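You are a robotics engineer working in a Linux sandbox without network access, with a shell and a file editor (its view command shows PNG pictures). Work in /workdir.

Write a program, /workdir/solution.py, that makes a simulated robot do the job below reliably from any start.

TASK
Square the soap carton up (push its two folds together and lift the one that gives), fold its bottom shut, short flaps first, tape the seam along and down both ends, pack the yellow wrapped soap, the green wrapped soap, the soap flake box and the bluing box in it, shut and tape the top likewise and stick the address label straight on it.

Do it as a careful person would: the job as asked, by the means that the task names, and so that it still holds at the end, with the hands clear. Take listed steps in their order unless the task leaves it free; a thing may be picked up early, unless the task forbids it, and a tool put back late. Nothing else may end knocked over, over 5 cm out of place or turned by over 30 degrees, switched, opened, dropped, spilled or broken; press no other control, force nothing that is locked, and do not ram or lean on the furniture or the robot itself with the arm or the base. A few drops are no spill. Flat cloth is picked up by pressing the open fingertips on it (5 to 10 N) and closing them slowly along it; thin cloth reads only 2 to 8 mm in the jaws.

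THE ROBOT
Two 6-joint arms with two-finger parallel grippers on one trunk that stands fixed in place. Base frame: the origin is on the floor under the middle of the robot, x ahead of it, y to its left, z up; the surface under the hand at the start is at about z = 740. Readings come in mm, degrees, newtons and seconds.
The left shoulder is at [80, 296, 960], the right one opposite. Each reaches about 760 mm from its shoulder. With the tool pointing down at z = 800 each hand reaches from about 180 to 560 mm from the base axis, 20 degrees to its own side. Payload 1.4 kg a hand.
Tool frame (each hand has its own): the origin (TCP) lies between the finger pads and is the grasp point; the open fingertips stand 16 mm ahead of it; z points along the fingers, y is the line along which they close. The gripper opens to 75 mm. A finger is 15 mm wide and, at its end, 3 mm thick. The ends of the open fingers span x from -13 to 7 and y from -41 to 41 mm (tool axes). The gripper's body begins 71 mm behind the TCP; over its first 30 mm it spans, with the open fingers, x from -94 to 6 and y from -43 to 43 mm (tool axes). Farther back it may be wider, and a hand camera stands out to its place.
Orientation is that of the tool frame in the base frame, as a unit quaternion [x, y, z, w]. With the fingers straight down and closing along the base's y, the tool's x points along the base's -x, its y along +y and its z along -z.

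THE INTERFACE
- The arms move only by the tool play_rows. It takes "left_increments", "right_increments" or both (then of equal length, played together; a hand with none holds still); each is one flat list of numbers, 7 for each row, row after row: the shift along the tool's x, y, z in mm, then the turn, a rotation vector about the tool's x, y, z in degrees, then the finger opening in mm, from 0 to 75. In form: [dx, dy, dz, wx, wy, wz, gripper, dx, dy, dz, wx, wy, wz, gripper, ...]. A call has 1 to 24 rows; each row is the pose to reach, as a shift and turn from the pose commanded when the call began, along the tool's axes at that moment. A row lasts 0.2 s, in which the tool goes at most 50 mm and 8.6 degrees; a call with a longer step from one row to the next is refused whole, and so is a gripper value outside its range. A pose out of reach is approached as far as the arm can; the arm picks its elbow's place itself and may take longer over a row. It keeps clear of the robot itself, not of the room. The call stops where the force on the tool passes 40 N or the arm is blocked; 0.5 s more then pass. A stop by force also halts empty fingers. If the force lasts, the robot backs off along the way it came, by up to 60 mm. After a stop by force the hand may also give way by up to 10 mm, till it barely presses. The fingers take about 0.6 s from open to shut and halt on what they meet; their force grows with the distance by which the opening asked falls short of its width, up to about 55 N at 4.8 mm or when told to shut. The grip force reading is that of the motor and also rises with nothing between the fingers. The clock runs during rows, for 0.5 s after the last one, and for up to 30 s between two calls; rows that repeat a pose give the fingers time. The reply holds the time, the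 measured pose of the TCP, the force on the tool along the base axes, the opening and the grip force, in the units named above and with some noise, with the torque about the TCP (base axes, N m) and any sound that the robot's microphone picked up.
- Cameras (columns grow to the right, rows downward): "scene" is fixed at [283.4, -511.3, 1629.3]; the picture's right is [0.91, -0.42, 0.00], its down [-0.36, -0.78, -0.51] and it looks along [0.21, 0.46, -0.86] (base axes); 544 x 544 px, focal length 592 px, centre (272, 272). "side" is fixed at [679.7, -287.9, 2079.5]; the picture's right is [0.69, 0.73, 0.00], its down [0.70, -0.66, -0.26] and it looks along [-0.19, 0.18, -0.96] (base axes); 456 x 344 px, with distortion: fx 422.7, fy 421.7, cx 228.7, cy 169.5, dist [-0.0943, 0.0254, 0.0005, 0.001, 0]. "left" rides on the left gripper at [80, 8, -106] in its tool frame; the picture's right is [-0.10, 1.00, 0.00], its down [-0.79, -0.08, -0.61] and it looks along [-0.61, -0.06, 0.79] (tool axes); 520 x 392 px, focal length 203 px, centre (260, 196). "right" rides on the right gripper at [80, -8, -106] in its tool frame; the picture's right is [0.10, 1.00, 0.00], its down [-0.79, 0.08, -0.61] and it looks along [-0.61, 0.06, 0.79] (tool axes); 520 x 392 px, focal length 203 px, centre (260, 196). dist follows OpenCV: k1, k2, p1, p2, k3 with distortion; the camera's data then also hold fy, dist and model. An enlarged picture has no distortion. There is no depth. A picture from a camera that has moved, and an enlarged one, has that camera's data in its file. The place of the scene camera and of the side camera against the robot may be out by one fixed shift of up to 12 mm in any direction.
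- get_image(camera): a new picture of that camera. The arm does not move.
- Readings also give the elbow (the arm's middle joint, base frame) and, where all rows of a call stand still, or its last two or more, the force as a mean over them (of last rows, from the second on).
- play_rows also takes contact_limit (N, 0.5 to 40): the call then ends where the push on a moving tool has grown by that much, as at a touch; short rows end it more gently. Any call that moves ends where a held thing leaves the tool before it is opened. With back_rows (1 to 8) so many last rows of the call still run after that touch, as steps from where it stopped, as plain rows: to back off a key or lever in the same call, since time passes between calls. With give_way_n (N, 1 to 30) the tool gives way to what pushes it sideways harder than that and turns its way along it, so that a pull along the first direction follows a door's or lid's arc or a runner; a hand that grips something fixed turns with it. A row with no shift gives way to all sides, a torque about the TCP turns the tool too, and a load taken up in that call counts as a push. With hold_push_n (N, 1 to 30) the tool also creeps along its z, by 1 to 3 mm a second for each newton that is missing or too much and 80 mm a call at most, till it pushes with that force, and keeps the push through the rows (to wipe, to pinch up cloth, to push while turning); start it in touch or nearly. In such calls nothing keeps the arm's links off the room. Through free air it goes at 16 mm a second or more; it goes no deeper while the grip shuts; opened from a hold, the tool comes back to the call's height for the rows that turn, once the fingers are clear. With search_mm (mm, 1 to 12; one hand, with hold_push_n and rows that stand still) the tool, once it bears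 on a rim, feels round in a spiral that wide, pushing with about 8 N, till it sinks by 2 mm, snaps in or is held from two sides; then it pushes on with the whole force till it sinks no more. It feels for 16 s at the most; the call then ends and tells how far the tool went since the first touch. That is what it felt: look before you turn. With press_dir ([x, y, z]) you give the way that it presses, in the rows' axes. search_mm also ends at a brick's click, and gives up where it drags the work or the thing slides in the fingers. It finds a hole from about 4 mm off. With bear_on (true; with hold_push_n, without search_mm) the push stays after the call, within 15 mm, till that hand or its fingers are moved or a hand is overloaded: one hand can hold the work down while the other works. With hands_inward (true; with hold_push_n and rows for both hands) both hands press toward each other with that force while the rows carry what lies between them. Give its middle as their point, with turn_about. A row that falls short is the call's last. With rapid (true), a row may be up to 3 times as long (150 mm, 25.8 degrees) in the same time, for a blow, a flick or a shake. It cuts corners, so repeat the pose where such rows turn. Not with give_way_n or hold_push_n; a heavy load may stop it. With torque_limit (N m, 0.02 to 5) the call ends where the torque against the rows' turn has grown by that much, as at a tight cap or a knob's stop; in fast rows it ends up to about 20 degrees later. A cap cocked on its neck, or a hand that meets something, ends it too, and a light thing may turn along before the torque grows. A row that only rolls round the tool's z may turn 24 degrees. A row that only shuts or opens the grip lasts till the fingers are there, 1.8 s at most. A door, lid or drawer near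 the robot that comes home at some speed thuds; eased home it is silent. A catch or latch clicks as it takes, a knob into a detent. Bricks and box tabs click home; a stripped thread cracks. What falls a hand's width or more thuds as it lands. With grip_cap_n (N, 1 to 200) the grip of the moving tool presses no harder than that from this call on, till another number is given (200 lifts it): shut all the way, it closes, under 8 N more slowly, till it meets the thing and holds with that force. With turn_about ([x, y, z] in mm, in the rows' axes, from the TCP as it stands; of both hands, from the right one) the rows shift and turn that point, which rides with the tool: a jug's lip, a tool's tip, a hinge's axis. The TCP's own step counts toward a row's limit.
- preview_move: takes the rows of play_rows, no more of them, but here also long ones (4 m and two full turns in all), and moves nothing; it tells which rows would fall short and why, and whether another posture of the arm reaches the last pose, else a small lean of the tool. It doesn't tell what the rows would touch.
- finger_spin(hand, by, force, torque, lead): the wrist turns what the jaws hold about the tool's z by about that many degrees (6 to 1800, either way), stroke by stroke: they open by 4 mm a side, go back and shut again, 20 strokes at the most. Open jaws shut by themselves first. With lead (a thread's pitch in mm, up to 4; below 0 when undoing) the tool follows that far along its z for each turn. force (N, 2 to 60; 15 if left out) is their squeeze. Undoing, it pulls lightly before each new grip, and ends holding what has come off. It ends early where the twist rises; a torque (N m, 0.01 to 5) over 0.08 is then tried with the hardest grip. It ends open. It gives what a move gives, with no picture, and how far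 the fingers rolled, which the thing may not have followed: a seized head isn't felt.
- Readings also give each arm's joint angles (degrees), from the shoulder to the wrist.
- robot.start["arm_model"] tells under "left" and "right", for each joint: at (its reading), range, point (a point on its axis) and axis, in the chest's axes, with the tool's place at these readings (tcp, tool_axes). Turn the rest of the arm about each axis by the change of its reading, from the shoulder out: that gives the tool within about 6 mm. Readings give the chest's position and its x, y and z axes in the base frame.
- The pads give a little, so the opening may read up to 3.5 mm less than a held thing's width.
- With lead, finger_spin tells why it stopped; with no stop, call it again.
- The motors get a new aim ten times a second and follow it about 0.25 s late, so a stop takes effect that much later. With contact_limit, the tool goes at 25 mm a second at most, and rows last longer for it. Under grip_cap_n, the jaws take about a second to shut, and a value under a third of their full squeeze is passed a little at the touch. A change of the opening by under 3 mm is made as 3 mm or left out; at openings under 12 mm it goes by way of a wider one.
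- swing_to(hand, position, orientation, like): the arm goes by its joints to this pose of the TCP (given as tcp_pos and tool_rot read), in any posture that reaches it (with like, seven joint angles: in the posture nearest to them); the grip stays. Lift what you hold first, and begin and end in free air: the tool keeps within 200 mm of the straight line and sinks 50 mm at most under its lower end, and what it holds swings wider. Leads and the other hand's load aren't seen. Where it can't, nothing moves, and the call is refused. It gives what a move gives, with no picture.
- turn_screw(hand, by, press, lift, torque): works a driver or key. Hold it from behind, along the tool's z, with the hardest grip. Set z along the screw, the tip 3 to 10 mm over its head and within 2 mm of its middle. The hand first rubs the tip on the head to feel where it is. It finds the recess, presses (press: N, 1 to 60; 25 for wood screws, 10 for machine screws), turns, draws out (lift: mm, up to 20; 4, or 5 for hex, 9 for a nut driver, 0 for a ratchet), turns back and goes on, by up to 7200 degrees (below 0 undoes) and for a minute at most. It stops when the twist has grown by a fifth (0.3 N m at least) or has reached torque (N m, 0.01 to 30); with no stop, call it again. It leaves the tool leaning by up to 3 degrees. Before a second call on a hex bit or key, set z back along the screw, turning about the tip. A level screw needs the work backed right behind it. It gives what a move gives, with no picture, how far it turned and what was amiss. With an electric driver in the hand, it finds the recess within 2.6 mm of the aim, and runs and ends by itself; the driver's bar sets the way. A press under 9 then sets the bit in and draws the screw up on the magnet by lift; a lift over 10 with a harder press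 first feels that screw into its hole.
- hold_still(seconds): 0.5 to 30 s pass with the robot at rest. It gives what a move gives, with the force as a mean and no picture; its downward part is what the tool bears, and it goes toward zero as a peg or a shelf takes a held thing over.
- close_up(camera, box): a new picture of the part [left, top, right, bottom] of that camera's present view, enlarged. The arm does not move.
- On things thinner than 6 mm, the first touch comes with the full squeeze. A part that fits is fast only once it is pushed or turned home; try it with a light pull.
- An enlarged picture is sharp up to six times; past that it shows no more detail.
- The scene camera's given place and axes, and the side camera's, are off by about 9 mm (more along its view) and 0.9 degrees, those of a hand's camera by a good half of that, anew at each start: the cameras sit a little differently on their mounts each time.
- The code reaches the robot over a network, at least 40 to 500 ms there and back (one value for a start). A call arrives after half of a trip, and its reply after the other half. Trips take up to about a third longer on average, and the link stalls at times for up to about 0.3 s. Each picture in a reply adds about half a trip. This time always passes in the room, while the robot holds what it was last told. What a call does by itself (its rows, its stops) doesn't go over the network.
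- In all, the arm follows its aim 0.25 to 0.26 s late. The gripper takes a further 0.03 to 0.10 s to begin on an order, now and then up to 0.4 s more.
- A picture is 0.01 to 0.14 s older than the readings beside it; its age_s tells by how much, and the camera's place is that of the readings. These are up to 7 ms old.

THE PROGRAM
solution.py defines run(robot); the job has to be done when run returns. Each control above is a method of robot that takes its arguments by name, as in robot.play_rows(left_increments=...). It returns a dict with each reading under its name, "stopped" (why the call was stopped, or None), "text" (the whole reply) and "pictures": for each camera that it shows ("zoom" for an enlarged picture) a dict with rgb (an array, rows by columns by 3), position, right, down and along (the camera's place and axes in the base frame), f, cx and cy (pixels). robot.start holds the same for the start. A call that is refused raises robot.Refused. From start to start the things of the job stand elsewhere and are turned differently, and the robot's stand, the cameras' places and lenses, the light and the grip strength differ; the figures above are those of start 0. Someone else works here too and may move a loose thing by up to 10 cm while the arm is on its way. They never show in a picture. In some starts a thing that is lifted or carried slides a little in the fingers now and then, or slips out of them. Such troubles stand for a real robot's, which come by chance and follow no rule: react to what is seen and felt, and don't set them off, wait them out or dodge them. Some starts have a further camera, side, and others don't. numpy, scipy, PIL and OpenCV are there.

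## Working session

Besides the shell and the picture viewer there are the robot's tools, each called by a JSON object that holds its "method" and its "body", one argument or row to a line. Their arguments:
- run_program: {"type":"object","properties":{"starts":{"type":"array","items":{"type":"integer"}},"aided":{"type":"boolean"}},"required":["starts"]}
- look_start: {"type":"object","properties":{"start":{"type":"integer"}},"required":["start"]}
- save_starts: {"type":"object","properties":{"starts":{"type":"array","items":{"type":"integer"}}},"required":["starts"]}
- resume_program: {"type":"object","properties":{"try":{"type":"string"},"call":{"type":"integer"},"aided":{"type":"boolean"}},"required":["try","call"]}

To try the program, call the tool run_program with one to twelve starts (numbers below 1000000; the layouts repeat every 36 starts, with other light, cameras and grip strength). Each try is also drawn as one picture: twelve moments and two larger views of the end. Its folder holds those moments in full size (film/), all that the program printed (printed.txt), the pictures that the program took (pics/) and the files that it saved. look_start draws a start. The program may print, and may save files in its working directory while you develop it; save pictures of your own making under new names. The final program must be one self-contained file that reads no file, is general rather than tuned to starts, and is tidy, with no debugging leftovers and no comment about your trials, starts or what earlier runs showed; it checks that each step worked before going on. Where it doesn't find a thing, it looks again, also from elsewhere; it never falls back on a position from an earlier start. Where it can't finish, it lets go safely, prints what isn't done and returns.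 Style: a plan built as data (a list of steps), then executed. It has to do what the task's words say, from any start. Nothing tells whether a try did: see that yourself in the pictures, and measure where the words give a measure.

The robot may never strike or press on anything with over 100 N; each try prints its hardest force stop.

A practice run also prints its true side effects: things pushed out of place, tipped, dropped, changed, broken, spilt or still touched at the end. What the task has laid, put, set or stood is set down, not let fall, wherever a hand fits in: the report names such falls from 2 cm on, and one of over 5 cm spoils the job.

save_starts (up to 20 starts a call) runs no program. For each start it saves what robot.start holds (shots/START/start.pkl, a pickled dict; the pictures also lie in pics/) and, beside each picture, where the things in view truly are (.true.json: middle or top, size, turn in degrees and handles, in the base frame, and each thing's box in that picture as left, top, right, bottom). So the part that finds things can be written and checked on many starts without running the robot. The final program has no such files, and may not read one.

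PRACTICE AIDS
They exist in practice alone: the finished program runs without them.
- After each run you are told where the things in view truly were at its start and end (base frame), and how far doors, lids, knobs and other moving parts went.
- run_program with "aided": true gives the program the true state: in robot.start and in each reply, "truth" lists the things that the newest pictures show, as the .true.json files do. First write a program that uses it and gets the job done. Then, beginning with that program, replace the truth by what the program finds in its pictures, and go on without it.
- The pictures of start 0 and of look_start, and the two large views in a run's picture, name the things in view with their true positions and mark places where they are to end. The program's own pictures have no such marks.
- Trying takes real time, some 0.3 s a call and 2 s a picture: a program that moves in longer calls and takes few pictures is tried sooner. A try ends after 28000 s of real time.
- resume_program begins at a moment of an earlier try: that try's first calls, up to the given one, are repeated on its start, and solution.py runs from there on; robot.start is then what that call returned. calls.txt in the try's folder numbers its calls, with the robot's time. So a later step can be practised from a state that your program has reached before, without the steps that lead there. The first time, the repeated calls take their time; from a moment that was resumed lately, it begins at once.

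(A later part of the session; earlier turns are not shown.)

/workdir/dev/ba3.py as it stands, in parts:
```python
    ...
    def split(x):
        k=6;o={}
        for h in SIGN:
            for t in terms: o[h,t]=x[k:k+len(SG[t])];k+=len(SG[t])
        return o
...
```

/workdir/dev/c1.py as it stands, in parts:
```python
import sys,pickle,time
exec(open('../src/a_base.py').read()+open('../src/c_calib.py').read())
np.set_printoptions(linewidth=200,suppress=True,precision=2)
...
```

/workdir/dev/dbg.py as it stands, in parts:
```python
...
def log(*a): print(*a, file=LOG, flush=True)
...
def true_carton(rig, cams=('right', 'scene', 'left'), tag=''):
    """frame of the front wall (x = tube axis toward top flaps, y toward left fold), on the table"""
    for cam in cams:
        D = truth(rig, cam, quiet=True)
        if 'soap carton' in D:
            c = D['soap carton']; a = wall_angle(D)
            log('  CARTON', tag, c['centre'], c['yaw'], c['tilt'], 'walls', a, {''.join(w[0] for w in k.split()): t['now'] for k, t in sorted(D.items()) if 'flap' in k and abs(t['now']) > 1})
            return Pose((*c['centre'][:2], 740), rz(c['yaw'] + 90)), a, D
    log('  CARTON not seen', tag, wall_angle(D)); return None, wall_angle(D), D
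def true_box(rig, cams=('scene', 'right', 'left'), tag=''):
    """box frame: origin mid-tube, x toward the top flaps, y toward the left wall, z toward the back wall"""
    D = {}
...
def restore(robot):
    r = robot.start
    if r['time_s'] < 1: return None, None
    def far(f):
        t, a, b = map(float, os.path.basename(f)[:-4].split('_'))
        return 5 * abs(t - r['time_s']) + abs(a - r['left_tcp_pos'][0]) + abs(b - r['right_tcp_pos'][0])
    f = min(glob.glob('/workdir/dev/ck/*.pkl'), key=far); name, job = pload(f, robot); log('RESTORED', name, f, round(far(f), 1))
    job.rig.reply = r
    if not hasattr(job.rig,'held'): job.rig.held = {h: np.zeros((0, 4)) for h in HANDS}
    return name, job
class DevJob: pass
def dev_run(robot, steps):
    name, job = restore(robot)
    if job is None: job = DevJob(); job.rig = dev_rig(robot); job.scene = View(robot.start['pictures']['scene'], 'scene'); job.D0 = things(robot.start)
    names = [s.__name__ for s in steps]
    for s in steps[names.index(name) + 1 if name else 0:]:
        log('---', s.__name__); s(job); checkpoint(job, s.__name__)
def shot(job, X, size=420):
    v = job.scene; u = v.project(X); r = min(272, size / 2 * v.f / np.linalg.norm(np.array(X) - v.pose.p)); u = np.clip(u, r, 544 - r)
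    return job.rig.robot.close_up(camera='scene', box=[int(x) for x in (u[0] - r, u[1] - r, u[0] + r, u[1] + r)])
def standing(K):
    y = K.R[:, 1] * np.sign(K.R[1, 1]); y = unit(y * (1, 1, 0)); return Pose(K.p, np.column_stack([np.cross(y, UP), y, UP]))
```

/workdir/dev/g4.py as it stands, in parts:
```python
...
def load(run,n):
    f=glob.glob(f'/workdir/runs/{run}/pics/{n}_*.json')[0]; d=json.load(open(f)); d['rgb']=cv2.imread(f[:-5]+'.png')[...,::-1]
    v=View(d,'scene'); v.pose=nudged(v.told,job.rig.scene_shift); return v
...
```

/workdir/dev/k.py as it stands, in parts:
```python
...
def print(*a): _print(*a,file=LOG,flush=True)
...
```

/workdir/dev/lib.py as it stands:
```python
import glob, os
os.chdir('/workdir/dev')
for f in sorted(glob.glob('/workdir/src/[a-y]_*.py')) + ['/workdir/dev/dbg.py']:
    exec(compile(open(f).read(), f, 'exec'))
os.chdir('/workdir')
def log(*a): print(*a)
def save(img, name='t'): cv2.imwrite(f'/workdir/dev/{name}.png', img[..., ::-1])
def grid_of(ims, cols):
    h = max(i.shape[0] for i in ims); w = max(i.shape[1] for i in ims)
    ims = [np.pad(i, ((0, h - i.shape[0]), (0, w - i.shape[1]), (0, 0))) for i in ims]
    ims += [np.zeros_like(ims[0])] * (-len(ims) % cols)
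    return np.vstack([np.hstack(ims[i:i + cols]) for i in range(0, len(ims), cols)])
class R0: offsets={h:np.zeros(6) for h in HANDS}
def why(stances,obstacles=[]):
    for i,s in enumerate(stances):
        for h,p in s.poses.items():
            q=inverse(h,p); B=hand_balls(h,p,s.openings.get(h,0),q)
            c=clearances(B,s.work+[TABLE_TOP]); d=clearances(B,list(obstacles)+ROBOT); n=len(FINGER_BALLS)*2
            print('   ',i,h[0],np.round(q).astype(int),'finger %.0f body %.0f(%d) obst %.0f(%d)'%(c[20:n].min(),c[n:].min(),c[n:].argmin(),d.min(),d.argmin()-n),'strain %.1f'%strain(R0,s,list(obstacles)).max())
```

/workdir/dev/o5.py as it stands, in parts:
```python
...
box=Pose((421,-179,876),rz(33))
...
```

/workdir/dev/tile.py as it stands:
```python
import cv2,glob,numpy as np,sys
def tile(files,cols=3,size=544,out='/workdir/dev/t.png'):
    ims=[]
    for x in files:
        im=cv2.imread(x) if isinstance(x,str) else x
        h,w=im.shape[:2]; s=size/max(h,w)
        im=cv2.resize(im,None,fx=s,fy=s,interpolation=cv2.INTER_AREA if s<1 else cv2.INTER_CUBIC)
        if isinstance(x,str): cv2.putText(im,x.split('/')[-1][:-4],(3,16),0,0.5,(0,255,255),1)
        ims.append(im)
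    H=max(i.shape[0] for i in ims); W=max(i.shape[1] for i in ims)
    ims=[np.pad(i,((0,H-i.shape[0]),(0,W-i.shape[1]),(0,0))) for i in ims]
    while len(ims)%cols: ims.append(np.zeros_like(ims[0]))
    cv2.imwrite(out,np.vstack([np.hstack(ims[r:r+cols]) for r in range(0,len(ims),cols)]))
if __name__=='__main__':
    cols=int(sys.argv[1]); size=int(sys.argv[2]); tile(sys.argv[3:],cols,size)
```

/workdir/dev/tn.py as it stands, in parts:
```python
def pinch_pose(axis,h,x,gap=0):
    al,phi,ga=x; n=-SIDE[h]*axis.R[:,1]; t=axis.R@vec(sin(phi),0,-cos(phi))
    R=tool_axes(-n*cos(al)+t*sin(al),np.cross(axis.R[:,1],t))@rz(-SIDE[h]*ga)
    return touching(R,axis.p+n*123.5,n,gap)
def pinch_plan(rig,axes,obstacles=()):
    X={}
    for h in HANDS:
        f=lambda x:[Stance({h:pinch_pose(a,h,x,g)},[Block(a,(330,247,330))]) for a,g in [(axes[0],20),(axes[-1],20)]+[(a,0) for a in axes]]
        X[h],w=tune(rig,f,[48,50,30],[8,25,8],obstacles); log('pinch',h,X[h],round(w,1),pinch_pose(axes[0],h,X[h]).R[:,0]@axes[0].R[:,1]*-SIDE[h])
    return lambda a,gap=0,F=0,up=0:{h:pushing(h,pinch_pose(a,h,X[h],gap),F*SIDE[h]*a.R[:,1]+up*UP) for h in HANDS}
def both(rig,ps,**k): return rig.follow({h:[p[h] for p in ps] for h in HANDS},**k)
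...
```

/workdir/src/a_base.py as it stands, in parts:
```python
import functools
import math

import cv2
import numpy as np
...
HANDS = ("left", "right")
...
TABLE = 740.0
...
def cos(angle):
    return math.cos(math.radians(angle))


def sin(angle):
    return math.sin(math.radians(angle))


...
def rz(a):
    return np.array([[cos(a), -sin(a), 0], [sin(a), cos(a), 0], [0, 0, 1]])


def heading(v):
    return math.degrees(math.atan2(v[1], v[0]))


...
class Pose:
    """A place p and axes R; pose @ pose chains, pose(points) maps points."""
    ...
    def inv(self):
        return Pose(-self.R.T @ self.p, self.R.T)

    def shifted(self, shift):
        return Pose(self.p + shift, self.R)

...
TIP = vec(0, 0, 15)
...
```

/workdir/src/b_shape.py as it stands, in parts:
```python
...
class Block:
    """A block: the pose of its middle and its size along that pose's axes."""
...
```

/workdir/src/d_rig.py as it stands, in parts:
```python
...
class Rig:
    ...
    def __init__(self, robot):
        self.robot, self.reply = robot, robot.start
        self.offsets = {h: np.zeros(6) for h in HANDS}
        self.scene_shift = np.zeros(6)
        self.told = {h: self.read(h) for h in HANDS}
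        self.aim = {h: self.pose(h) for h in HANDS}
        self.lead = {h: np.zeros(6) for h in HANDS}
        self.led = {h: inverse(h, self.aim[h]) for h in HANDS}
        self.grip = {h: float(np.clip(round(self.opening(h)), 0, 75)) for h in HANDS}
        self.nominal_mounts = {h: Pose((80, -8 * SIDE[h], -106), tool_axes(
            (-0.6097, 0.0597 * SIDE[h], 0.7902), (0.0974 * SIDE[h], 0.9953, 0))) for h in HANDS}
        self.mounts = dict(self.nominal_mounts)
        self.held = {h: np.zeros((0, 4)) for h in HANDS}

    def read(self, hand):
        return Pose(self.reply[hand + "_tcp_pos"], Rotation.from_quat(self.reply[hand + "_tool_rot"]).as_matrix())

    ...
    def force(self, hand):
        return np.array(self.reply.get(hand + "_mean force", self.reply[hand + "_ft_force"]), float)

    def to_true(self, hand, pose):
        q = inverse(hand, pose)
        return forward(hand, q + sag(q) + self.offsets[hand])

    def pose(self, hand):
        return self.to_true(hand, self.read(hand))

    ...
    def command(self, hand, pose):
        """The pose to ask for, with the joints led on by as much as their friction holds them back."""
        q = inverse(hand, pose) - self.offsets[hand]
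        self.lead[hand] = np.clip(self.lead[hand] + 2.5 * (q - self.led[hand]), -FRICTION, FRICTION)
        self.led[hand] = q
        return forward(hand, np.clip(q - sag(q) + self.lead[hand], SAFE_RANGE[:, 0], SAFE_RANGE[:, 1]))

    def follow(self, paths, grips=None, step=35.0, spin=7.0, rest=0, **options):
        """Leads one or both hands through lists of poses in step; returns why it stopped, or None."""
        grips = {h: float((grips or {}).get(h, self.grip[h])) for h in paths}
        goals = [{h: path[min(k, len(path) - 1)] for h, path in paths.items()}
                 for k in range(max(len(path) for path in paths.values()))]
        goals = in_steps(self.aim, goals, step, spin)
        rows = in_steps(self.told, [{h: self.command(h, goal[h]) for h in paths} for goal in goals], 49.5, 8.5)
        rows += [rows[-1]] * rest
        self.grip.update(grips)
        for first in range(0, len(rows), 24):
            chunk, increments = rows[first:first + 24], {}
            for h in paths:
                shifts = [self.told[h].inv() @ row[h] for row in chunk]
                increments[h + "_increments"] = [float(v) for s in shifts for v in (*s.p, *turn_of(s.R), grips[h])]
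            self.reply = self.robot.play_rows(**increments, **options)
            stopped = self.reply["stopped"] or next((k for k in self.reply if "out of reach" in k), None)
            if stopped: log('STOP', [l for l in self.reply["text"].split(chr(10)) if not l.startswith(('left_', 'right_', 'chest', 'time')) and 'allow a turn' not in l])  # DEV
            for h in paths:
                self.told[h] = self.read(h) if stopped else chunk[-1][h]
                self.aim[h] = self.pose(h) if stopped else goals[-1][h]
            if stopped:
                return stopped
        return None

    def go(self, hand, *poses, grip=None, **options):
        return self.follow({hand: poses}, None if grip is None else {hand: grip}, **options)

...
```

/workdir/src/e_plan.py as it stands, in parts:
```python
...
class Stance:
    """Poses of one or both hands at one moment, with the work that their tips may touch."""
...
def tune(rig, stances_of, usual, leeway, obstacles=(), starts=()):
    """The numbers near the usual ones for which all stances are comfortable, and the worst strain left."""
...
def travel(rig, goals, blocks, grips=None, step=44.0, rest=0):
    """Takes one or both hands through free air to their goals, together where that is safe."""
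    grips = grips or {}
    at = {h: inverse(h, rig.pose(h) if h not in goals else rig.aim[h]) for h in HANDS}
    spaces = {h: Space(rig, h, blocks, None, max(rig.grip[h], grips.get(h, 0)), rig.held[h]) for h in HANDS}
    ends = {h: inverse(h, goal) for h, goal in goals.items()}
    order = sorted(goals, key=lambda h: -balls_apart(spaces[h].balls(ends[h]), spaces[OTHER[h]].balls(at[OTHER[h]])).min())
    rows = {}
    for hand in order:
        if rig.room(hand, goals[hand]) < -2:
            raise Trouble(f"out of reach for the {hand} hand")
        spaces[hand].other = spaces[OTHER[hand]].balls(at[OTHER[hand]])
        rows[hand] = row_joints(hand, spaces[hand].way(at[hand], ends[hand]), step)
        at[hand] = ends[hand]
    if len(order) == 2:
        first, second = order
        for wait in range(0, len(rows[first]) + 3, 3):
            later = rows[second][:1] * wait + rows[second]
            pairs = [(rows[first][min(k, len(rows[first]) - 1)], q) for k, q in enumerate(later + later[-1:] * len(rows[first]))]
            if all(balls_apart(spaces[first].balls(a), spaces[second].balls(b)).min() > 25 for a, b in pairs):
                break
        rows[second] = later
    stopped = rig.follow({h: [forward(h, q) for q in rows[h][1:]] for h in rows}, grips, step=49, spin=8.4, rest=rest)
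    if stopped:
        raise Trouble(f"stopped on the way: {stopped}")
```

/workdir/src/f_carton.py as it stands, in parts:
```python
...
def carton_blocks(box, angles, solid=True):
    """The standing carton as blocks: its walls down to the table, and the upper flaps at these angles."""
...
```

View /workdir/dev/t.png

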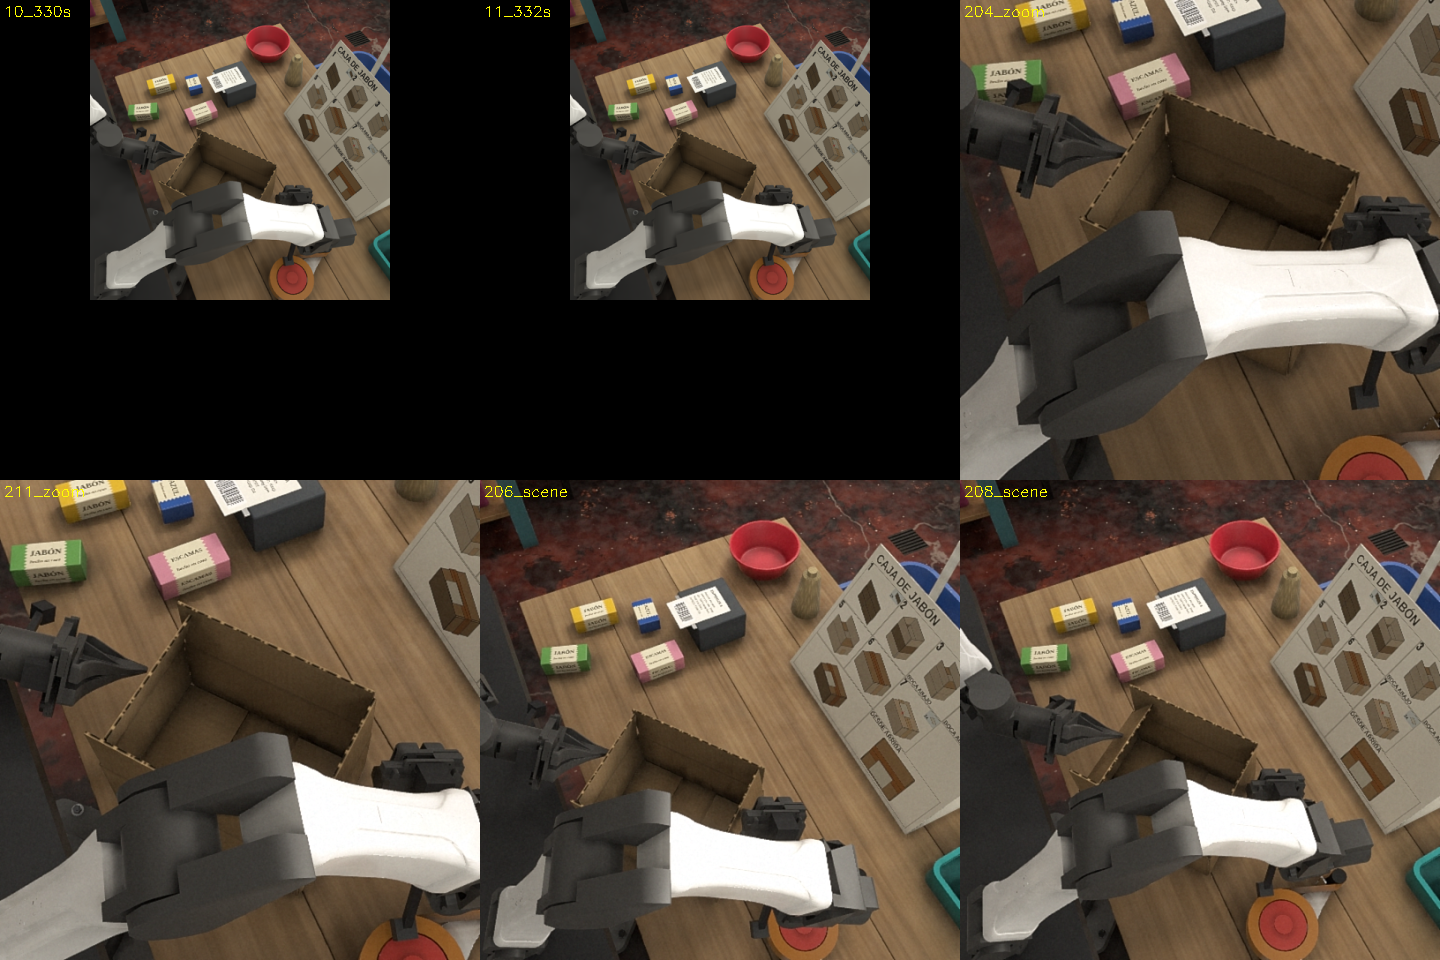

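```bash
cd /workdir && python3 - <<'E'
import re
p='src/d_rig.py'; s=open(p).read()
old=s[s.index('            stopped = self.reply["stopped"] or next('):s.index('        return None\n\n    def go')]
new='''            short = re.search(r"(\\w+) hand out of reach.*?row (\\d+)", self.reply["text"])
            stopped = self.reply["stopped"] or short and short[0]
            if stopped: log('STOP', [l for l in self.reply["text"].split(chr(10)) if not l.startswith(('left_', 'right_', 'chest', 'time')) and 'allow a turn' not in l])  # DEV
            for h in paths:
                self.told[h], self.aim[h] = chunk[int(short[2]) - 1 if short else -1][h], goals[-1][h]
                if stopped:
                    self.aim[h] = self.to_true(h, self.told[h])
                if self.reply["stopped"] or short and short[1] == h:
                    self.told[h], self.aim[h] = self.read(h), self.pose(h)
                    self.unsure.add(h)
            if stopped:
                return stopped
'''
s=s.replace(old,new)
s=s.replace('''        self.held = {h: np.zeros((0, 4)) for h in HANDS}
''','''        self.held = {h: np.zeros((0, 4)) for h in HANDS}
        self.unsure = set()
''')
s=s.replace('''    def go(self, hand, *poses''','''    def resync(self, hand):
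        """In free air: sets the commanded pose anew, which a call that ended early leaves in doubt."""
        self.aim[hand] = self.pose(hand)
        self.told[hand] = told = self.command(hand, self.aim[hand])
        self.reply = self.robot.swing_to(hand=hand, position=told.p.tolist(), like=self.reply[hand + "_joint angles"],
                                         orientation=Rotation.from_matrix(told.R).as_quat().tolist())
        self.unsure.discard(hand)

    def go(self, hand, *poses''')
open(p,'w').write(s)
p='src/a_base.py'; s=open(p).read(); s=s.replace('import math\n','import math\nimport re\n'); open(p,'w').write(s)
p='src/e_plan.py'; s=open(p).read()
s=s.replace('''    grips = grips or {}
    at =''','''    grips = grips or {}
    for hand in rig.unsure & set(goals):
        rig.resync(hand)
    at =''')
open(p,'w').write(s)
p='dev/dbg.py'; s=open(p).read()
s=s.replace("    return name, job\nclass DevJob","    if not hasattr(job.rig,'unsure'): job.rig.unsure = set(HANDS)\n    return name, job\nclass DevJob")
open(p,'w').write(s)
E
cat > dev/e38.py <<'E'
def s_lay(job): pass
def s_flip2(job):
    rig=job.rig; box=standing(true_box(rig)[0]); w,u=-18,33; A=box@Pose((w,0,-u))
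    at=lambda x,z: Pose((*box((x,0,0))[:2],TABLE+z),box.R)
    r=np.hypot(87-w,136-u); a0=heading((136-u,87-w))
    keys=[A]+[at(87-r*sin(a),r*cos(a)) for a in (a0-10,a0-20,a0-30)]+[at(70,156),at(20,156),at(-40,156),at(-40,140),at(-20,118),at(-8,100),at(0,85)]
    P=pinch_plan(rig,[keys[i] for i in (0,4,6,-1)])
    def note(tag):
        K,D=true_box(rig,tag=tag)
        if K is not None: log('      tips',[K.inv()(rig.pose(h)(TIP)) for h in HANDS])
    travel(rig,P(A,22),carton_blocks(box,dict(far=90,near=90)),{h:0 for h in HANDS})
    both(rig,[P(A,2),P(A,0,4.5)],step=8,rest=1); note('pinch')
    for i,k in enumerate(keys[1:]):
        both(rig,[P(k,0,4.5,.6)],step=8,rest=1); note(i+1)
    both(rig,[P(keys[-1],22)],step=12,rest=1); K,D=true_box(rig,tag='free'); shot(job,box.p,500); job.box=standing(K)
def run(robot): dev_run(robot,[s_lay,s_flip2])
E
./mk dev/fl2.py dev/tp.py dev/tn.py dev/e38.py; grep hold runs/052_start0/calls.txt | tail -2
```

```text
17:45:45
158 301.5 s hold_still
173 332.1 s hold_still
```

{"method": "resume_program", "body": {
  "try": "052_start0",
  "call": 158,
  "aided": true
}}

```text
start 0: the program ran to its end; ended at 346 s after 31 calls; force stops 0; side effects: parcel gun is still touched; picture: runs/053_start0/film.png
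truly, at the start (base frame, mm): soap carton middle [400.0, -65.0, 742.0], turned -90.0 degrees; wrapped soap middle [345.0, 318.0, 759.0], turned -5.0 degrees; soap carton inside top [355.0, -65.0, 828.0], turned -90.0 degrees; wrapped soap middle [252.0, 228.0, 759.0], turned -19.0 degrees; soap flake box middle [425.0, 140.0, 759.0], turned 0.0 degrees; bluing box middle [449.0, 272.0, 756.0], turned -96.0 degrees; address label middle [545.0, 195.0, 815.0], turned -90.0 degrees; soap carton left bottom flap middle [310.0, -30.0, 749.0], turned to 0.0 degrees (shut 90.0, open 0.0); soap carton front bottom flap middle [306.0, -65.0, 742.0], turned to 0.0 degrees (shut 90.0, open 0.0); soap carton left wall middle [400.0, -30.0, 749.0], turned to 2.0 degrees (shut 90.0, open 0.0); soap carton left top flap middle [490.0, -30.0, 749.0], turned to 0.0 degrees (shut 90.0, open 0.0); soap carton back bottom flap middle [306.0, -235.0, 752.0], turned to 0.0 degrees (shut 90.0, open 0.0); soap carton front top flap middle [494.0, -65.0, 742.0], turned to 0.0 degrees (shut 90.0, open 0.0); soap carton back wall middle [400.0, -235.0, 752.0], turned to 178.0 degrees (shut 90.0, open 0.0); soap carton right bottom flap middle [310.0, -270.0, 745.0], turned to -0.0 degrees (shut 90.0, open 0.0); label feeder middle [571.0, 195.0, 777.0], turned -90.0 degrees
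truly, at the end (base frame, mm): soap carton middle [482.0, -95.0, 792.0], turned -55.0 degrees; wrapped soap middle [345.0, 318.0, 759.0], turned -5.0 degrees; soap carton inside top [411.0, -145.0, 748.0], turned -55.0 degrees; wrapped soap middle [252.0, 228.0, 759.0], turned -19.0 degrees; soap flake box middle [425.0, 140.0, 759.0], turned 0.0 degrees; bluing box middle [449.0, 272.0, 756.0], turned -96.0 degrees; address label middle [545.0, 195.0, 815.0], turned -90.0 degrees; soap carton right top flap middle [481.0, -246.0, 882.0], turned to -0.0 degrees (shut 90.0, open 0.0); soap carton left wall middle [341.0, -46.0, 792.0], turned to 89.2 degrees (shut 90.0, open 0.0); soap carton right wall middle [481.0, -246.0, 792.0], turned to 89.2 degrees (shut 90.0, open 0.0); soap carton left top flap middle [341.0, -46.0, 882.0], turned to 0.1 degrees (shut 90.0, open 0.0); soap carton left bottom flap middle [367.0, -81.0, 746.0], turned to 89.8 degrees (shut 90.0, open 0.0); soap carton right bottom flap middle [456.0, -211.0, 746.0], turned to 89.8 degrees (shut 90.0, open 0.0); soap carton back wall middle [341.0, -197.0, 793.0], turned to 90.8 degrees (shut 90.0, open 0.0); soap carton back top flap middle [341.0, -197.0, 886.0], turned to -0.1 degrees (shut 90.0, open 0.0); soap carton back bottom flap middle [376.0, -172.0, 742.0], turned to 90.0 degrees (shut 90.0, open 0.0)
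truly, parts that move: soap carton left bottom flap turns from 90 (shut) to 0 (open) degrees: 0 at the start, 0 to 90 on the way, 89.8 at the end; soap carton front bottom flap turns from 90 (shut) to 0 (open) degrees: 0 at the start, 0 to 90.2 on the way, 90.1 at the end; soap carton left wall turns from 90 (shut) to 0 (open) degrees: 2 at the start, 2 to 89.2 on the way, 89.2 at the end; soap carton left top flap turns from 90 (shut) to 0 (open) degrees: 0 at the start, 0 to 0.1 on the way, 0.1 at the end; soap carton back bottom flap turns from 90 (shut) to 0 (open) degrees: 0 at the start, 0 to 90.2 on the way, 90 at the end; soap carton front top flap turns from 90 (shut) to 0 (open) degrees: 0 at the start, 0 to 0.9 on the way, 0.8 at the end; soap carton back wall turns from 90 (shut) to 0 (open) degrees: 178 at the start, 90.8 to 178 on the way, 90.8 at the end; soap carton right bottom flap turns from 90 (shut) to 0 (open) degrees: -0 at the start, -0 to 90 on the way, 89.8 at the end
```

```bash
cd /workdir && ./last; cat $(ls -d runs/*_start0 | tail -1)/printed.txt | tail -5
```

```text
17:49:02
runs/053_start0
RESTORED s_lay /workdir/dev/ck/301.50_337_398.pkl 0.7
--- s_flip2
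  BOX  [ 395.2 -162.8  876. ] top [   0.    0. -100.] left [-60.  80.   0.] walls 89.2 {'fbf': 90.2, 'lbf': 89.9, 'rbf': 89.9}
pinch left [28.3 46.3 84.2] 2.4 0.47090101701812825
pinch right [51.5 60.   8.4] 0.7 0.11368958948716473
  BOX pinch [ 394.6 -161.5  876.3] top [   0.    0. -100.] left [-60.  80.   0.] walls 89.2 {'bbf': 90.1, 'fbf': 90.2, 'lbf': 89.9, 'rbf': 89.9}
      tips [array([ 35.6, 125.8, -15.2]), array([  37. , -127. ,  -21.2])]
  BOX 1 [ 408.  -149.7  884.9] top [   4.   -6. -100.] left [-62.  78.  -7.] walls 89.2 {'bbf': 90.1, 'fbf': 90.2, 'lbf': 89.9, 'rbf': 89.9}
      tips [array([ 19.7, 125.9, -11.3]), array([  37. , -126.7,  -20.6])]
  BOX 2 [ 431.2 -133.2  895. ] top [-10. -14. -99.] left [-61.  79.  -5.] walls 89.2 {'bbf': 90.1, 'fbf': 90.2, 'lbf': 89.9, 'rbf': 89.9}
      tips [array([ 22.2, 126.2, -15.8]), array([  37. , -125.4,  -20.5])]
  BOX 3 [ 456.7 -116.6  903.4] top [-26. -24. -93.] left [-61.  79.  -3.] walls 89.2 {'bbf': 90.1, 'fbf': 90.2, 'lbf': 89.9, 'rbf': 89.9}
      tips [array([ 27.6, 126. , -17.8]), array([  35.8, -125.1,  -20.3])]
  BOX 4 [481.4 -99.  908.6] top [-43. -36. -83.] left [-58.  81.  -5.] walls 89.2 {'bbf': 90.1, 'fbf': 90.1, 'lbf': 89.9, 'rbf': 89.9}
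      tips [array([ 28.3, 126.4, -26.8]), array([  35.3, -124.6,  -19. ])]
  BOX 5 [ 412.3 -153.4  843.9] top [-56. -34.  76.] left [-58.  81.  -7.] walls 89.2 {'bbf': 90.0, 'fbf': 90.1, 'lbf': 89.9, 'rbf': 89.9}
      tips [array([ 42.7, 126.2, -39.6]), array([  29.4, -125.2,  -26.3])]
  BOX 6 [ 379.7 -178.2  848.5] top [-73. -46.  51.] left [-56.  83.  -6.] walls 89.2 {'bbf': 90.0, 'fbf': 90.1, 'lbf': 89.9, 'rbf': 89.9}
      tips [array([ 44.2, 126.8, -34.4]), array([  28.9, -126.8,  -25. ])]
  BOX 7 [ 380.4 -176.5  842.2] top [-70. -45.  55.] left [-54.  84.   0.] walls 89.2 {'bbf': 90.0, 'fbf': 90.1, 'lbf': 89.8, 'rbf': 89.9}
      tips [array([ 43.2, 126.7, -17.1]), array([  29.4, -127. ,  -25.8])]
  BOX 8 [ 401.6 -163.1  836.2] top [-56. -35.  75.] left [-53.  85.   0.] walls 89.2 {'lbf': 89.8, 'rbf': 89.8}
      tips [array([ 41.9, 125.6,   9.6]), array([  27.5, -126.4,  -16. ])]
  BOX 9 [ 414.7 -156.4  818. ] top [-31. -15.  94.] left [-43.  90.   0.] walls 89.2 {'bbf': 90.0, 'lbf': 89.8, 'rbf': 89.8}
      tips [array([ 42.6, 125.5,  34.7]), array([  27.4, -126.2,  -13.2])]
  BOX 10 [ 422.9 -145.6  792. ] top [  0.   0. 100.] left [-58.  81.   0.] walls 89.2 {'bbf': 90.0, 'lbf': 89.8, 'rbf': 89.8}
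      tips [array([ 43.7, 125.7,  28.7]), array([  43.6, -127.4,   25.1])]
  BOX free [ 421.1 -145.3  792.2] top [  0.   0. 100.] left [-57.  82.   0.] walls 89.2 {'bbf': 90.0, 'lbf': 89.8, 'rbf': 89.8}
CHECKPOINT s_flip2 t=346.30
```

```bash
cd /workdir && cat > dev/o5.py <<'E'
exec(open('/workdir/dev/lib.py').read())
exec(open('/workdir/dev/tn.py').read())
for box in (Pose((395,-163,876),rz(37)),Pose((420,-175,876),rz(35))):
  w,u=-15,35; A=box@Pose((w,0,-u))
  at=lambda x,z: Pose((*box((x,0,0))[:2],TABLE+z),box.R)
  keys=[A,at(60,156),at(-30,156),at(0,87)]
  for h in HANDS:
    for ga in (-60,-30,0,20,40,60):
        f=lambda x:[Stance({h:pinch_pose(a,h,[*x,ga],g)},[Block(a,(330,247,330))]) for a,g in [(keys[0],20),(keys[-1],20)]+[(a,0) for a in keys]]
        x,s=tune(R0,f,[48,50],[10,30],starts=[(40,0),(40,90)]); print(h,ga,x,round(s,1))
E
python3 dev/o5.py
```

```text
left -60 [36.8 51.2] 16.2
left -30 [45.1 33.9] 0.4
left 0 [56.7 25.9] 0.1
left 20 [43.6  4.5] 0.2
left 40 [ 34.5 -31.7] 0.4
left 60 [ 31.6 -63.4] 3.1
right -60 [51.5 56. ] 3.6
right -30 [53.3 45.6] 0.3
right 0 [52.7 42.9] 0.7
right 20 [48.1 47.9] 10.8
right 40 [47.  34.3] 24.9
right 60 [46.1 26.8] 42.0
left -60 [33.1 51.4] 6.8
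left -30 [54.7 41.3] 0.0
left 0 [56.7 28. ] 0.0
left 20 [43.6  9. ] 0.8
left 40 [ 34.5 -13.1] 0.2
left 60 [29.9 59.7] 0.1
right -60 [52.  60.2] 4.1
right -30 [53.2 51.1] 0.4
right 0 [53.  46.1] 0.4
right 20 [48.7 50.7] 10.8
right 40 [47.9 38.9] 22.3
right 60 [47.1 32.1] 45.2
```

```bash
cd /workdir && sed -i 's/\[48,50,30\],\[8,25,8\]/[52,40,-18],[8,25,4]/' dev/tn.py && cat > dev/e38.py <<'E'
def s_lay(job): pass
def s_flip2(job):
    rig=job.rig; box=standing(true_box(rig)[0]); w,u=-19,35; A=box@Pose((w,0,-u))
    box=Pose((420,-175,876),rz(35))
    at=lambda x,z: Pose((*box((x,0,0))[:2],TABLE+z),box.R)
    keys=[A,A.shifted((0,0,20)),at(-5,145),at(0,164),at(-55,160),at(-50,137),at(-15,132),at(12,114),at(32,87),at(19,87)]
    P=pinch_plan(rig,[keys[i] for i in (0,3,4,-2)]); F=8
    def note(tag):
        K,D=true_box(rig,tag=tag)
        if K is not None: log('      tips',[K.inv()(rig.pose(h)(TIP)) for h in HANDS],[box.R.T@rig.force(h) for h in HANDS])
    travel(rig,P(A,22),carton_blocks(standing(true_box(rig)[0]),dict(far=90,near=90)),{h:0 for h in HANDS})
    both(rig,[P(A,2),P(A,0,F)],step=8,rest=1); note('pinch')
    for i,k in enumerate(keys[1:]):
        both(rig,[P(k,0,F,.6)],step=8,rest=1+4*(i==2)); note(i+1)
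    both(rig,[P(keys[-1],22)],step=12,rest=1); K,D=true_box(rig,tag='free'); job.box=standing(K)
def run(robot): dev_run(robot,[s_lay,s_flip2])
E
./mk dev/fl2.py dev/tp.py dev/tn.py dev/e38.py
```

```text
17:50:24
```

{"method": "resume_program", "body": {
  "try": "052_start0",
  "call": 158,
  "aided": true
}}

```text
start 0: the program ran to its end; ended at 345 s after 29 calls; force stops 0; side effects: none; picture: runs/054_start0/film.png
truly, at the start (base frame, mm): soap carton middle [400.0, -65.0, 742.0], turned -90.0 degrees; wrapped soap middle [345.0, 318.0, 759.0], turned -5.0 degrees; soap carton inside top [355.0, -65.0, 828.0], turned -90.0 degrees; wrapped soap middle [252.0, 228.0, 759.0], turned -19.0 degrees; soap flake box middle [425.0, 140.0, 759.0], turned 0.0 degrees; bluing box middle [449.0, 272.0, 756.0], turned -96.0 degrees; address label middle [545.0, 195.0, 815.0], turned -90.0 degrees; soap carton left bottom flap middle [310.0, -30.0, 749.0], turned to 0.0 degrees (shut 90.0, open 0.0); soap carton front bottom flap middle [306.0, -65.0, 742.0], turned to 0.0 degrees (shut 90.0, open 0.0); soap carton left wall middle [400.0, -30.0, 749.0], turned to 2.0 degrees (shut 90.0, open 0.0); soap carton left top flap middle [490.0, -30.0, 749.0], turned to 0.0 degrees (shut 90.0, open 0.0); soap carton back bottom flap middle [306.0, -235.0, 752.0], turned to 0.0 degrees (shut 90.0, open 0.0); soap carton front top flap middle [494.0, -65.0, 742.0], turned to 0.0 degrees (shut 90.0, open 0.0); soap carton back wall middle [400.0, -235.0, 752.0], turned to 178.0 degrees (shut 90.0, open 0.0); soap carton right bottom flap middle [310.0, -270.0, 745.0], turned to -0.0 degrees (shut 90.0, open 0.0); label feeder middle [571.0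, 195.0, 777.0], turned -90.0 degrees
truly, at the end (base frame, mm): soap carton middle [474.0, -126.0, 792.0], turned -57.0 degrees; wrapped soap middle [345.0, 318.0, 759.0], turned -5.0 degrees; wrapped soap middle [252.0, 228.0, 759.0], turned -19.0 degrees; soap flake box middle [425.0, 140.0, 759.0], turned 0.0 degrees; bluing box middle [449.0, 272.0, 756.0], turned -96.0 degrees; address label middle [545.0, 195.0, 815.0], turned -90.0 degrees; soap carton left wall middle [335.0, -73.0, 792.0], turned to 89.2 degrees (shut 90.0, open 0.0); soap carton right top flap middle [469.0, -276.0, 882.0], turned to -0.0 degrees (shut 90.0, open 0.0); soap carton right wall middle [469.0, -276.0, 792.0], turned to 89.2 degrees (shut 90.0, open 0.0); soap carton left top flap middle [335.0, -73.0, 882.0], turned to -0.0 degrees (shut 90.0, open 0.0); soap carton left bottom flap middle [359.0, -109.0, 746.0], turned to 89.8 degrees (shut 90.0, open 0.0); soap carton right bottom flap middle [445.0, -241.0, 746.0], turned to 89.8 degrees (shut 90.0, open 0.0); soap carton front top flap middle [473.0, -126.0, 886.0], turned to 0.7 degrees (shut 90.0, open 0.0); soap carton front bottom flap middle [438.0, -150.0, 742.0], turned to 90.1 degrees (shut 90.0, open 0.0); soap carton back bottom flap middle [366.0, -200.0, 742.0], turned to 90.0 degrees (shut 90.0, open 0.0); soap carton back wall middle [330.0, -223.0, 792.0], turned to 90.8 degrees (shut 90.0, open 0.0)
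truly, parts that move: soap carton left bottom flap turns from 90 (shut) to 0 (open) degrees: 0 at the start, 0 to 89.9 on the way, 89.8 at the end; soap carton front bottom flap turns from 90 (shut) to 0 (open) degrees: 0 at the start, 0 to 90.2 on the way, 90.1 at the end; soap carton left wall turns from 90 (shut) to 0 (open) degrees: 2 at the start, 2 to 89.2 on the way, 89.2 at the end; soap carton left top flap turns from 90 (shut) to 0 (open) degrees: 0 at the start, 0 to 0 on the way, -0 at the end; soap carton back bottom flap turns from 90 (shut) to 0 (open) degrees: 0 at the start, 0 to 90.1 on the way, 90 at the end; soap carton front top flap turns from 90 (shut) to 0 (open) degrees: 0 at the start, 0 to 0.9 on the way, 0.7 at the end; soap carton back wall turns from 90 (shut) to 0 (open) degrees: 178 at the start, 90.8 to 178 on the way, 90.8 at the end; soap carton right bottom flap turns from 90 (shut) to 0 (open) degrees: -0 at the start, -0 to 89.9 on the way, 89.8 at the end
```

```bash
cd /workdir && ./last | sed 's/walls 89.2.*//'; cat $(ls -d runs/*_start0 | tail -1)/printed.txt | tail -5
```

```text
17:52:09
runs/054_start0
RESTORED s_lay /workdir/dev/ck/301.50_337_398.pkl 0.7
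--- s_flip2
  BOX  [ 395.2 -162.8  876. ] top [   0.    0. -100.] left [-60.  80.   0.] 
pinch left [ 52.1  37.1 -18. ] 0.0 -0.2441017525994591
pinch right [ 55.6  42.8 -18. ] 0.5 -0.2546277062832876
  BOX  [ 395.2 -162.8  876. ] top [   0.    0. -100.] left [-60.  80.   0.] 
  BOX pinch [ 394.6 -161.8  876. ] top [   0.    0. -100.] left [-60.  80.   0.] 
      tips [array([ 29.5, 124.1, -15.8]), array([  34.8, -125.5,  -18.4])] [array([ 0.7, 12.7,  0.9]), array([  2.1, -12.6,  -0.1])]
  BOX 1 [ 399.1 -157.6  889.1] top [-10.  -9. -99.] left [-61.  79.  -1.] 
      tips [array([ 28.9, 123.4, -16.2]), array([  33.2, -126.5,  -19. ])] [array([ 0.3,  8.1, -3.8]), array([ 0.4, -7.4, -2. ])]
  BOX 2 [ 441.6 -157.3  904.3] top [-34. -28. -90.] left [-60.  80.  -2.] 
      tips [array([ 26.4, 124.1, -17.5]), array([  31. , -125. ,  -21.7])] [array([-0.5,  8.8, -2.1]), array([-2.3, -4.9, -1.6])]
  BOX 3 [ 414.6 -177.3  850.2] top [-42. -29.  86.] left [-56.  83.   1.] 
      tips [array([ 40.4, 124.5, -29.2]), array([  43.6, -124.7,  -38.4])] [array([-0.6,  7.9, -3.8]), array([-3. , -3.7, -1.6])]
  BOX 4 [ 378.6 -203.2  848.2] top [-51. -41.  76.] left [-57.  82.   6.] 
      tips [array([ 39.4, 125. , -29.3]), array([  41.9, -125.6,  -37.7])] [array([ 2. , 10.9, -0.6]), array([  1.7, -10.5,  -1.2])]
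  BOX 5 [ 380.4 -200.7  833. ] top [-48. -34.  81.] left [-58.  82.   0.] 
      tips [array([ 39.7, 124.3, -29.8]), array([  42.4, -125.7,  -36.9])] [array([-1.1,  8.8,  2.3]), array([-0.9, -6.2,  3.9])]
  BOX 6 [ 398.  -188.1  822.6] top [-33. -23.  91.] left [-57.  82.   0.] 
      tips [array([ 41.3, 124. , -29.1]), array([  44.6, -125.7,  -37.5])] [array([-1. ,  5.4,  0.2]), array([-2.6, -3.4, -0.2])]
  BOX 7 [ 412.7 -178.7  808.5] top [-16. -11.  98.] left [-57.  82.  -0.] 
      tips [array([ 42.6, 124.8, -28. ]), array([  47.3, -124.5,  -36.4])] [array([-1.2,  7. ,  1.3]), array([-3.1, -3.9, -0.2])]
  BOX 8 [ 424.1 -174.6  792. ] top [  0.   0. 100.] left [-57.  82.   0.] 
      tips [array([ 43.8, 124.3, -28.2]), array([  49.2, -124.5,  -34.9])] [array([-1.7,  7.4,  4.4]), array([-2.5, -4.7,  1.8])]
  BOX 9 [ 418.2 -177.6  792. ] top [  0.   0. 100.] left [-57.  82.   0.] 
      tips [array([ 44.1, 124. , -26.1]), array([  46.6, -124.9,  -33.6])] [array([ 0.9, 10.1,  2.9]), array([ 2.6, -8.5,  1.2])]
  BOX free [ 412.1 -173.9  792. ] top [  0.   0. 100.] left [-55.  83.   0.] 
CHECKPOINT s_flip2 t=345.20
```

```bash
cd /workdir
grep hold runs/054_start0/calls.txt | tail -1
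python3 - <<'E'
import json,glob,numpy as np
seen=set()
for n in range(36):
    out={}
    for f in glob.glob(f'/workdir/shots/{n}/pics/*.true.json'):
        T=json.load(open(f)); T=T if isinstance(T,list) else T.get('things',T)
        for t in T:
            out.setdefault(t['name'],t)
    if n==0:
        for k in ('address label','label feeder','soap flake box'): print(out.get(k))
    l=out.get('address label'); 
    print(n,l and (l['centre'],l['yaw']),end=' | ')
E
```

```text
187 345.2 s hold_still
{'name': 'address label', 'centre': [545.0, 195.0, 815.0], 'size': [76.0, 114.0, 0.0], 'yaw': -90.0, 'tilt': 0, 'foot_top_z': [814.0, 816.0], 'box': [289, 128, 331, 168]}
{'name': 'label feeder', 'centre': [571.0, 195.0, 777.0], 'size': [120.0, 118.0, 75.0], 'yaw': -90.0, 'tilt': 0, 'foot_top_z': [740.0, 815.0], 'box': [288, 130, 341, 184]}
{'name': 'soap flake box', 'centre': [425.0, 140.0, 759.0], 'size': [100.0, 52.0, 38.0], 'yaw': 0.0, 'tilt': 0, 'foot_top_z': [740.0, 778.0], 'box': [253, 123, 286, 156]}
0 ([545.0, 195.0, 815.0], -90.0) | 1 ([630.0, 73.0, 815.0], -95.0) | 2 ([633.0, 57.0, 815.0], -89.0) | 3 ([589.0, 108.0, 815.0], -104.0) | 4 ([560.0, 103.0, 815.0], -59.0) | 5 ([655.0, 236.0, 815.0], -86.0) | 6 ([595.0, -5.0, 815.0], -90.0) | 7 ([635.0, 187.0, 815.0], -94.0) | 8 ([665.0, 124.0, 815.0], -72.0) | 9 ([605.0, 70.0, 815.0], -85.0) | 10 ([616.0, 109.0, 815.0], -69.0) | 11 ([663.0, -14.0, 815.0], -78.0) | 12 ([594.0, 69.0, 815.0], -105.0) | 13 ([702.0, 75.0, 815.0], -68.0) | 14 ([695.0, 95.0, 815.0], -90.0) | 15 ([595.0, 145.0, 815.0], -90.0) | 16 ([596.0, 58.0, 815.0], -91.0) | 17 ([616.0, -19.0, 815.0], -107.0) | 18 ([653.0, 83.0, 815.0], -96.0) | 19 ([681.0, -48.0, 815.0], -110.0) | 20 ([645.0, 95.0, 815.0], -90.0) | 21 ([577.0, 165.0, 815.0], -98.0) |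 22 ([666.0, 145.0, 815.0], -91.0) | 23 ([664.0, -23.0, 815.0], -90.0) | 24 ([667.0, 89.0, 815.0], -65.0) | 25 ([700.0, 101.0, 815.0], -97.0) | 26 ([576.0, 106.0, 815.0], -80.0) | 27 ([595.0, 95.0, 815.0], -90.0) | 28 ([588.0, 57.0, 815.0], -109.0) | 29 ([566.0, 1.0, 815.0], -73.0) | 30 ([564.0, -49.0, 815.0], -87.0) | 31 ([630.0, 57.0, 815.0], -83.0) | 32 ([626.0, 37.0, 815.0], -100.0) | 33 ([504.0, 123.0, 815.0], -73.0) | 34 ([657.0, 82.0, 815.0], -109.0) | 35 ([677.0, 132.0, 815.0], -85.0) | 
```

```bash
cd /workdir && ls runs/00*/pics/*zoom*.png runs/01[0-3]*/pics/*zoom*.png 2>/dev/null | head -40; python3 dev/tile.py 4 380 $(ls runs/00[1-4]*/pics/*zoom*.png | head -12)
```

```text
runs/003_start6/pics/001_zoom.png
runs/003_start6/pics/002_zoom.png
runs/003_start6/pics/003_zoom.png
runs/003_start6/pics/004_zoom.png
runs/003_start6/pics/005_zoom.png
runs/003_start6/pics/006_zoom.png
runs/003_start6/pics/007_zoom.png
runs/004_start3/pics/001_zoom.png
runs/004_start3/pics/002_zoom.png
runs/004_start3/pics/003_zoom.png
runs/004_start3/pics/004_zoom.png
runs/004_start3/pics/005_zoom.png
runs/004_start3/pics/006_zoom.png
runs/006_start21/pics/003_zoom.png
runs/006_start21/pics/007_zoom.png
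runs/006_start21/pics/011_zoom.png
runs/006_start21/pics/015_zoom.png
runs/006_start21/pics/019_zoom.png
runs/006_start21/pics/023_zoom.png
runs/006_start21/pics/026_zoom.png
runs/006_start21/pics/032_zoom.png
runs/009_start0/pics/021_zoom.png
runs/010_start0/pics/024_zoom.png
runs/011_start0/pics/005_zoom.png
runs/011_start0/pics/008_zoom.png
runs/011_start0/pics/011_zoom.png
runs/011_start0/pics/015_zoom.png
runs/011_start0/pics/020_zoom.png
runs/011_start0/pics/025_zoom.png
runs/011_start0/pics/030_zoom.png
runs/011_start0/pics/034_zoom.png
runs/012_start0/pics/005_zoom.png
runs/012_start0/pics/009_zoom.png
runs/012_start0/pics/012_zoom.png
runs/012_start0/pics/016_zoom.png
runs/012_start0/pics/021_zoom.png
runs/012_start0/pics/026_zoom.png
```

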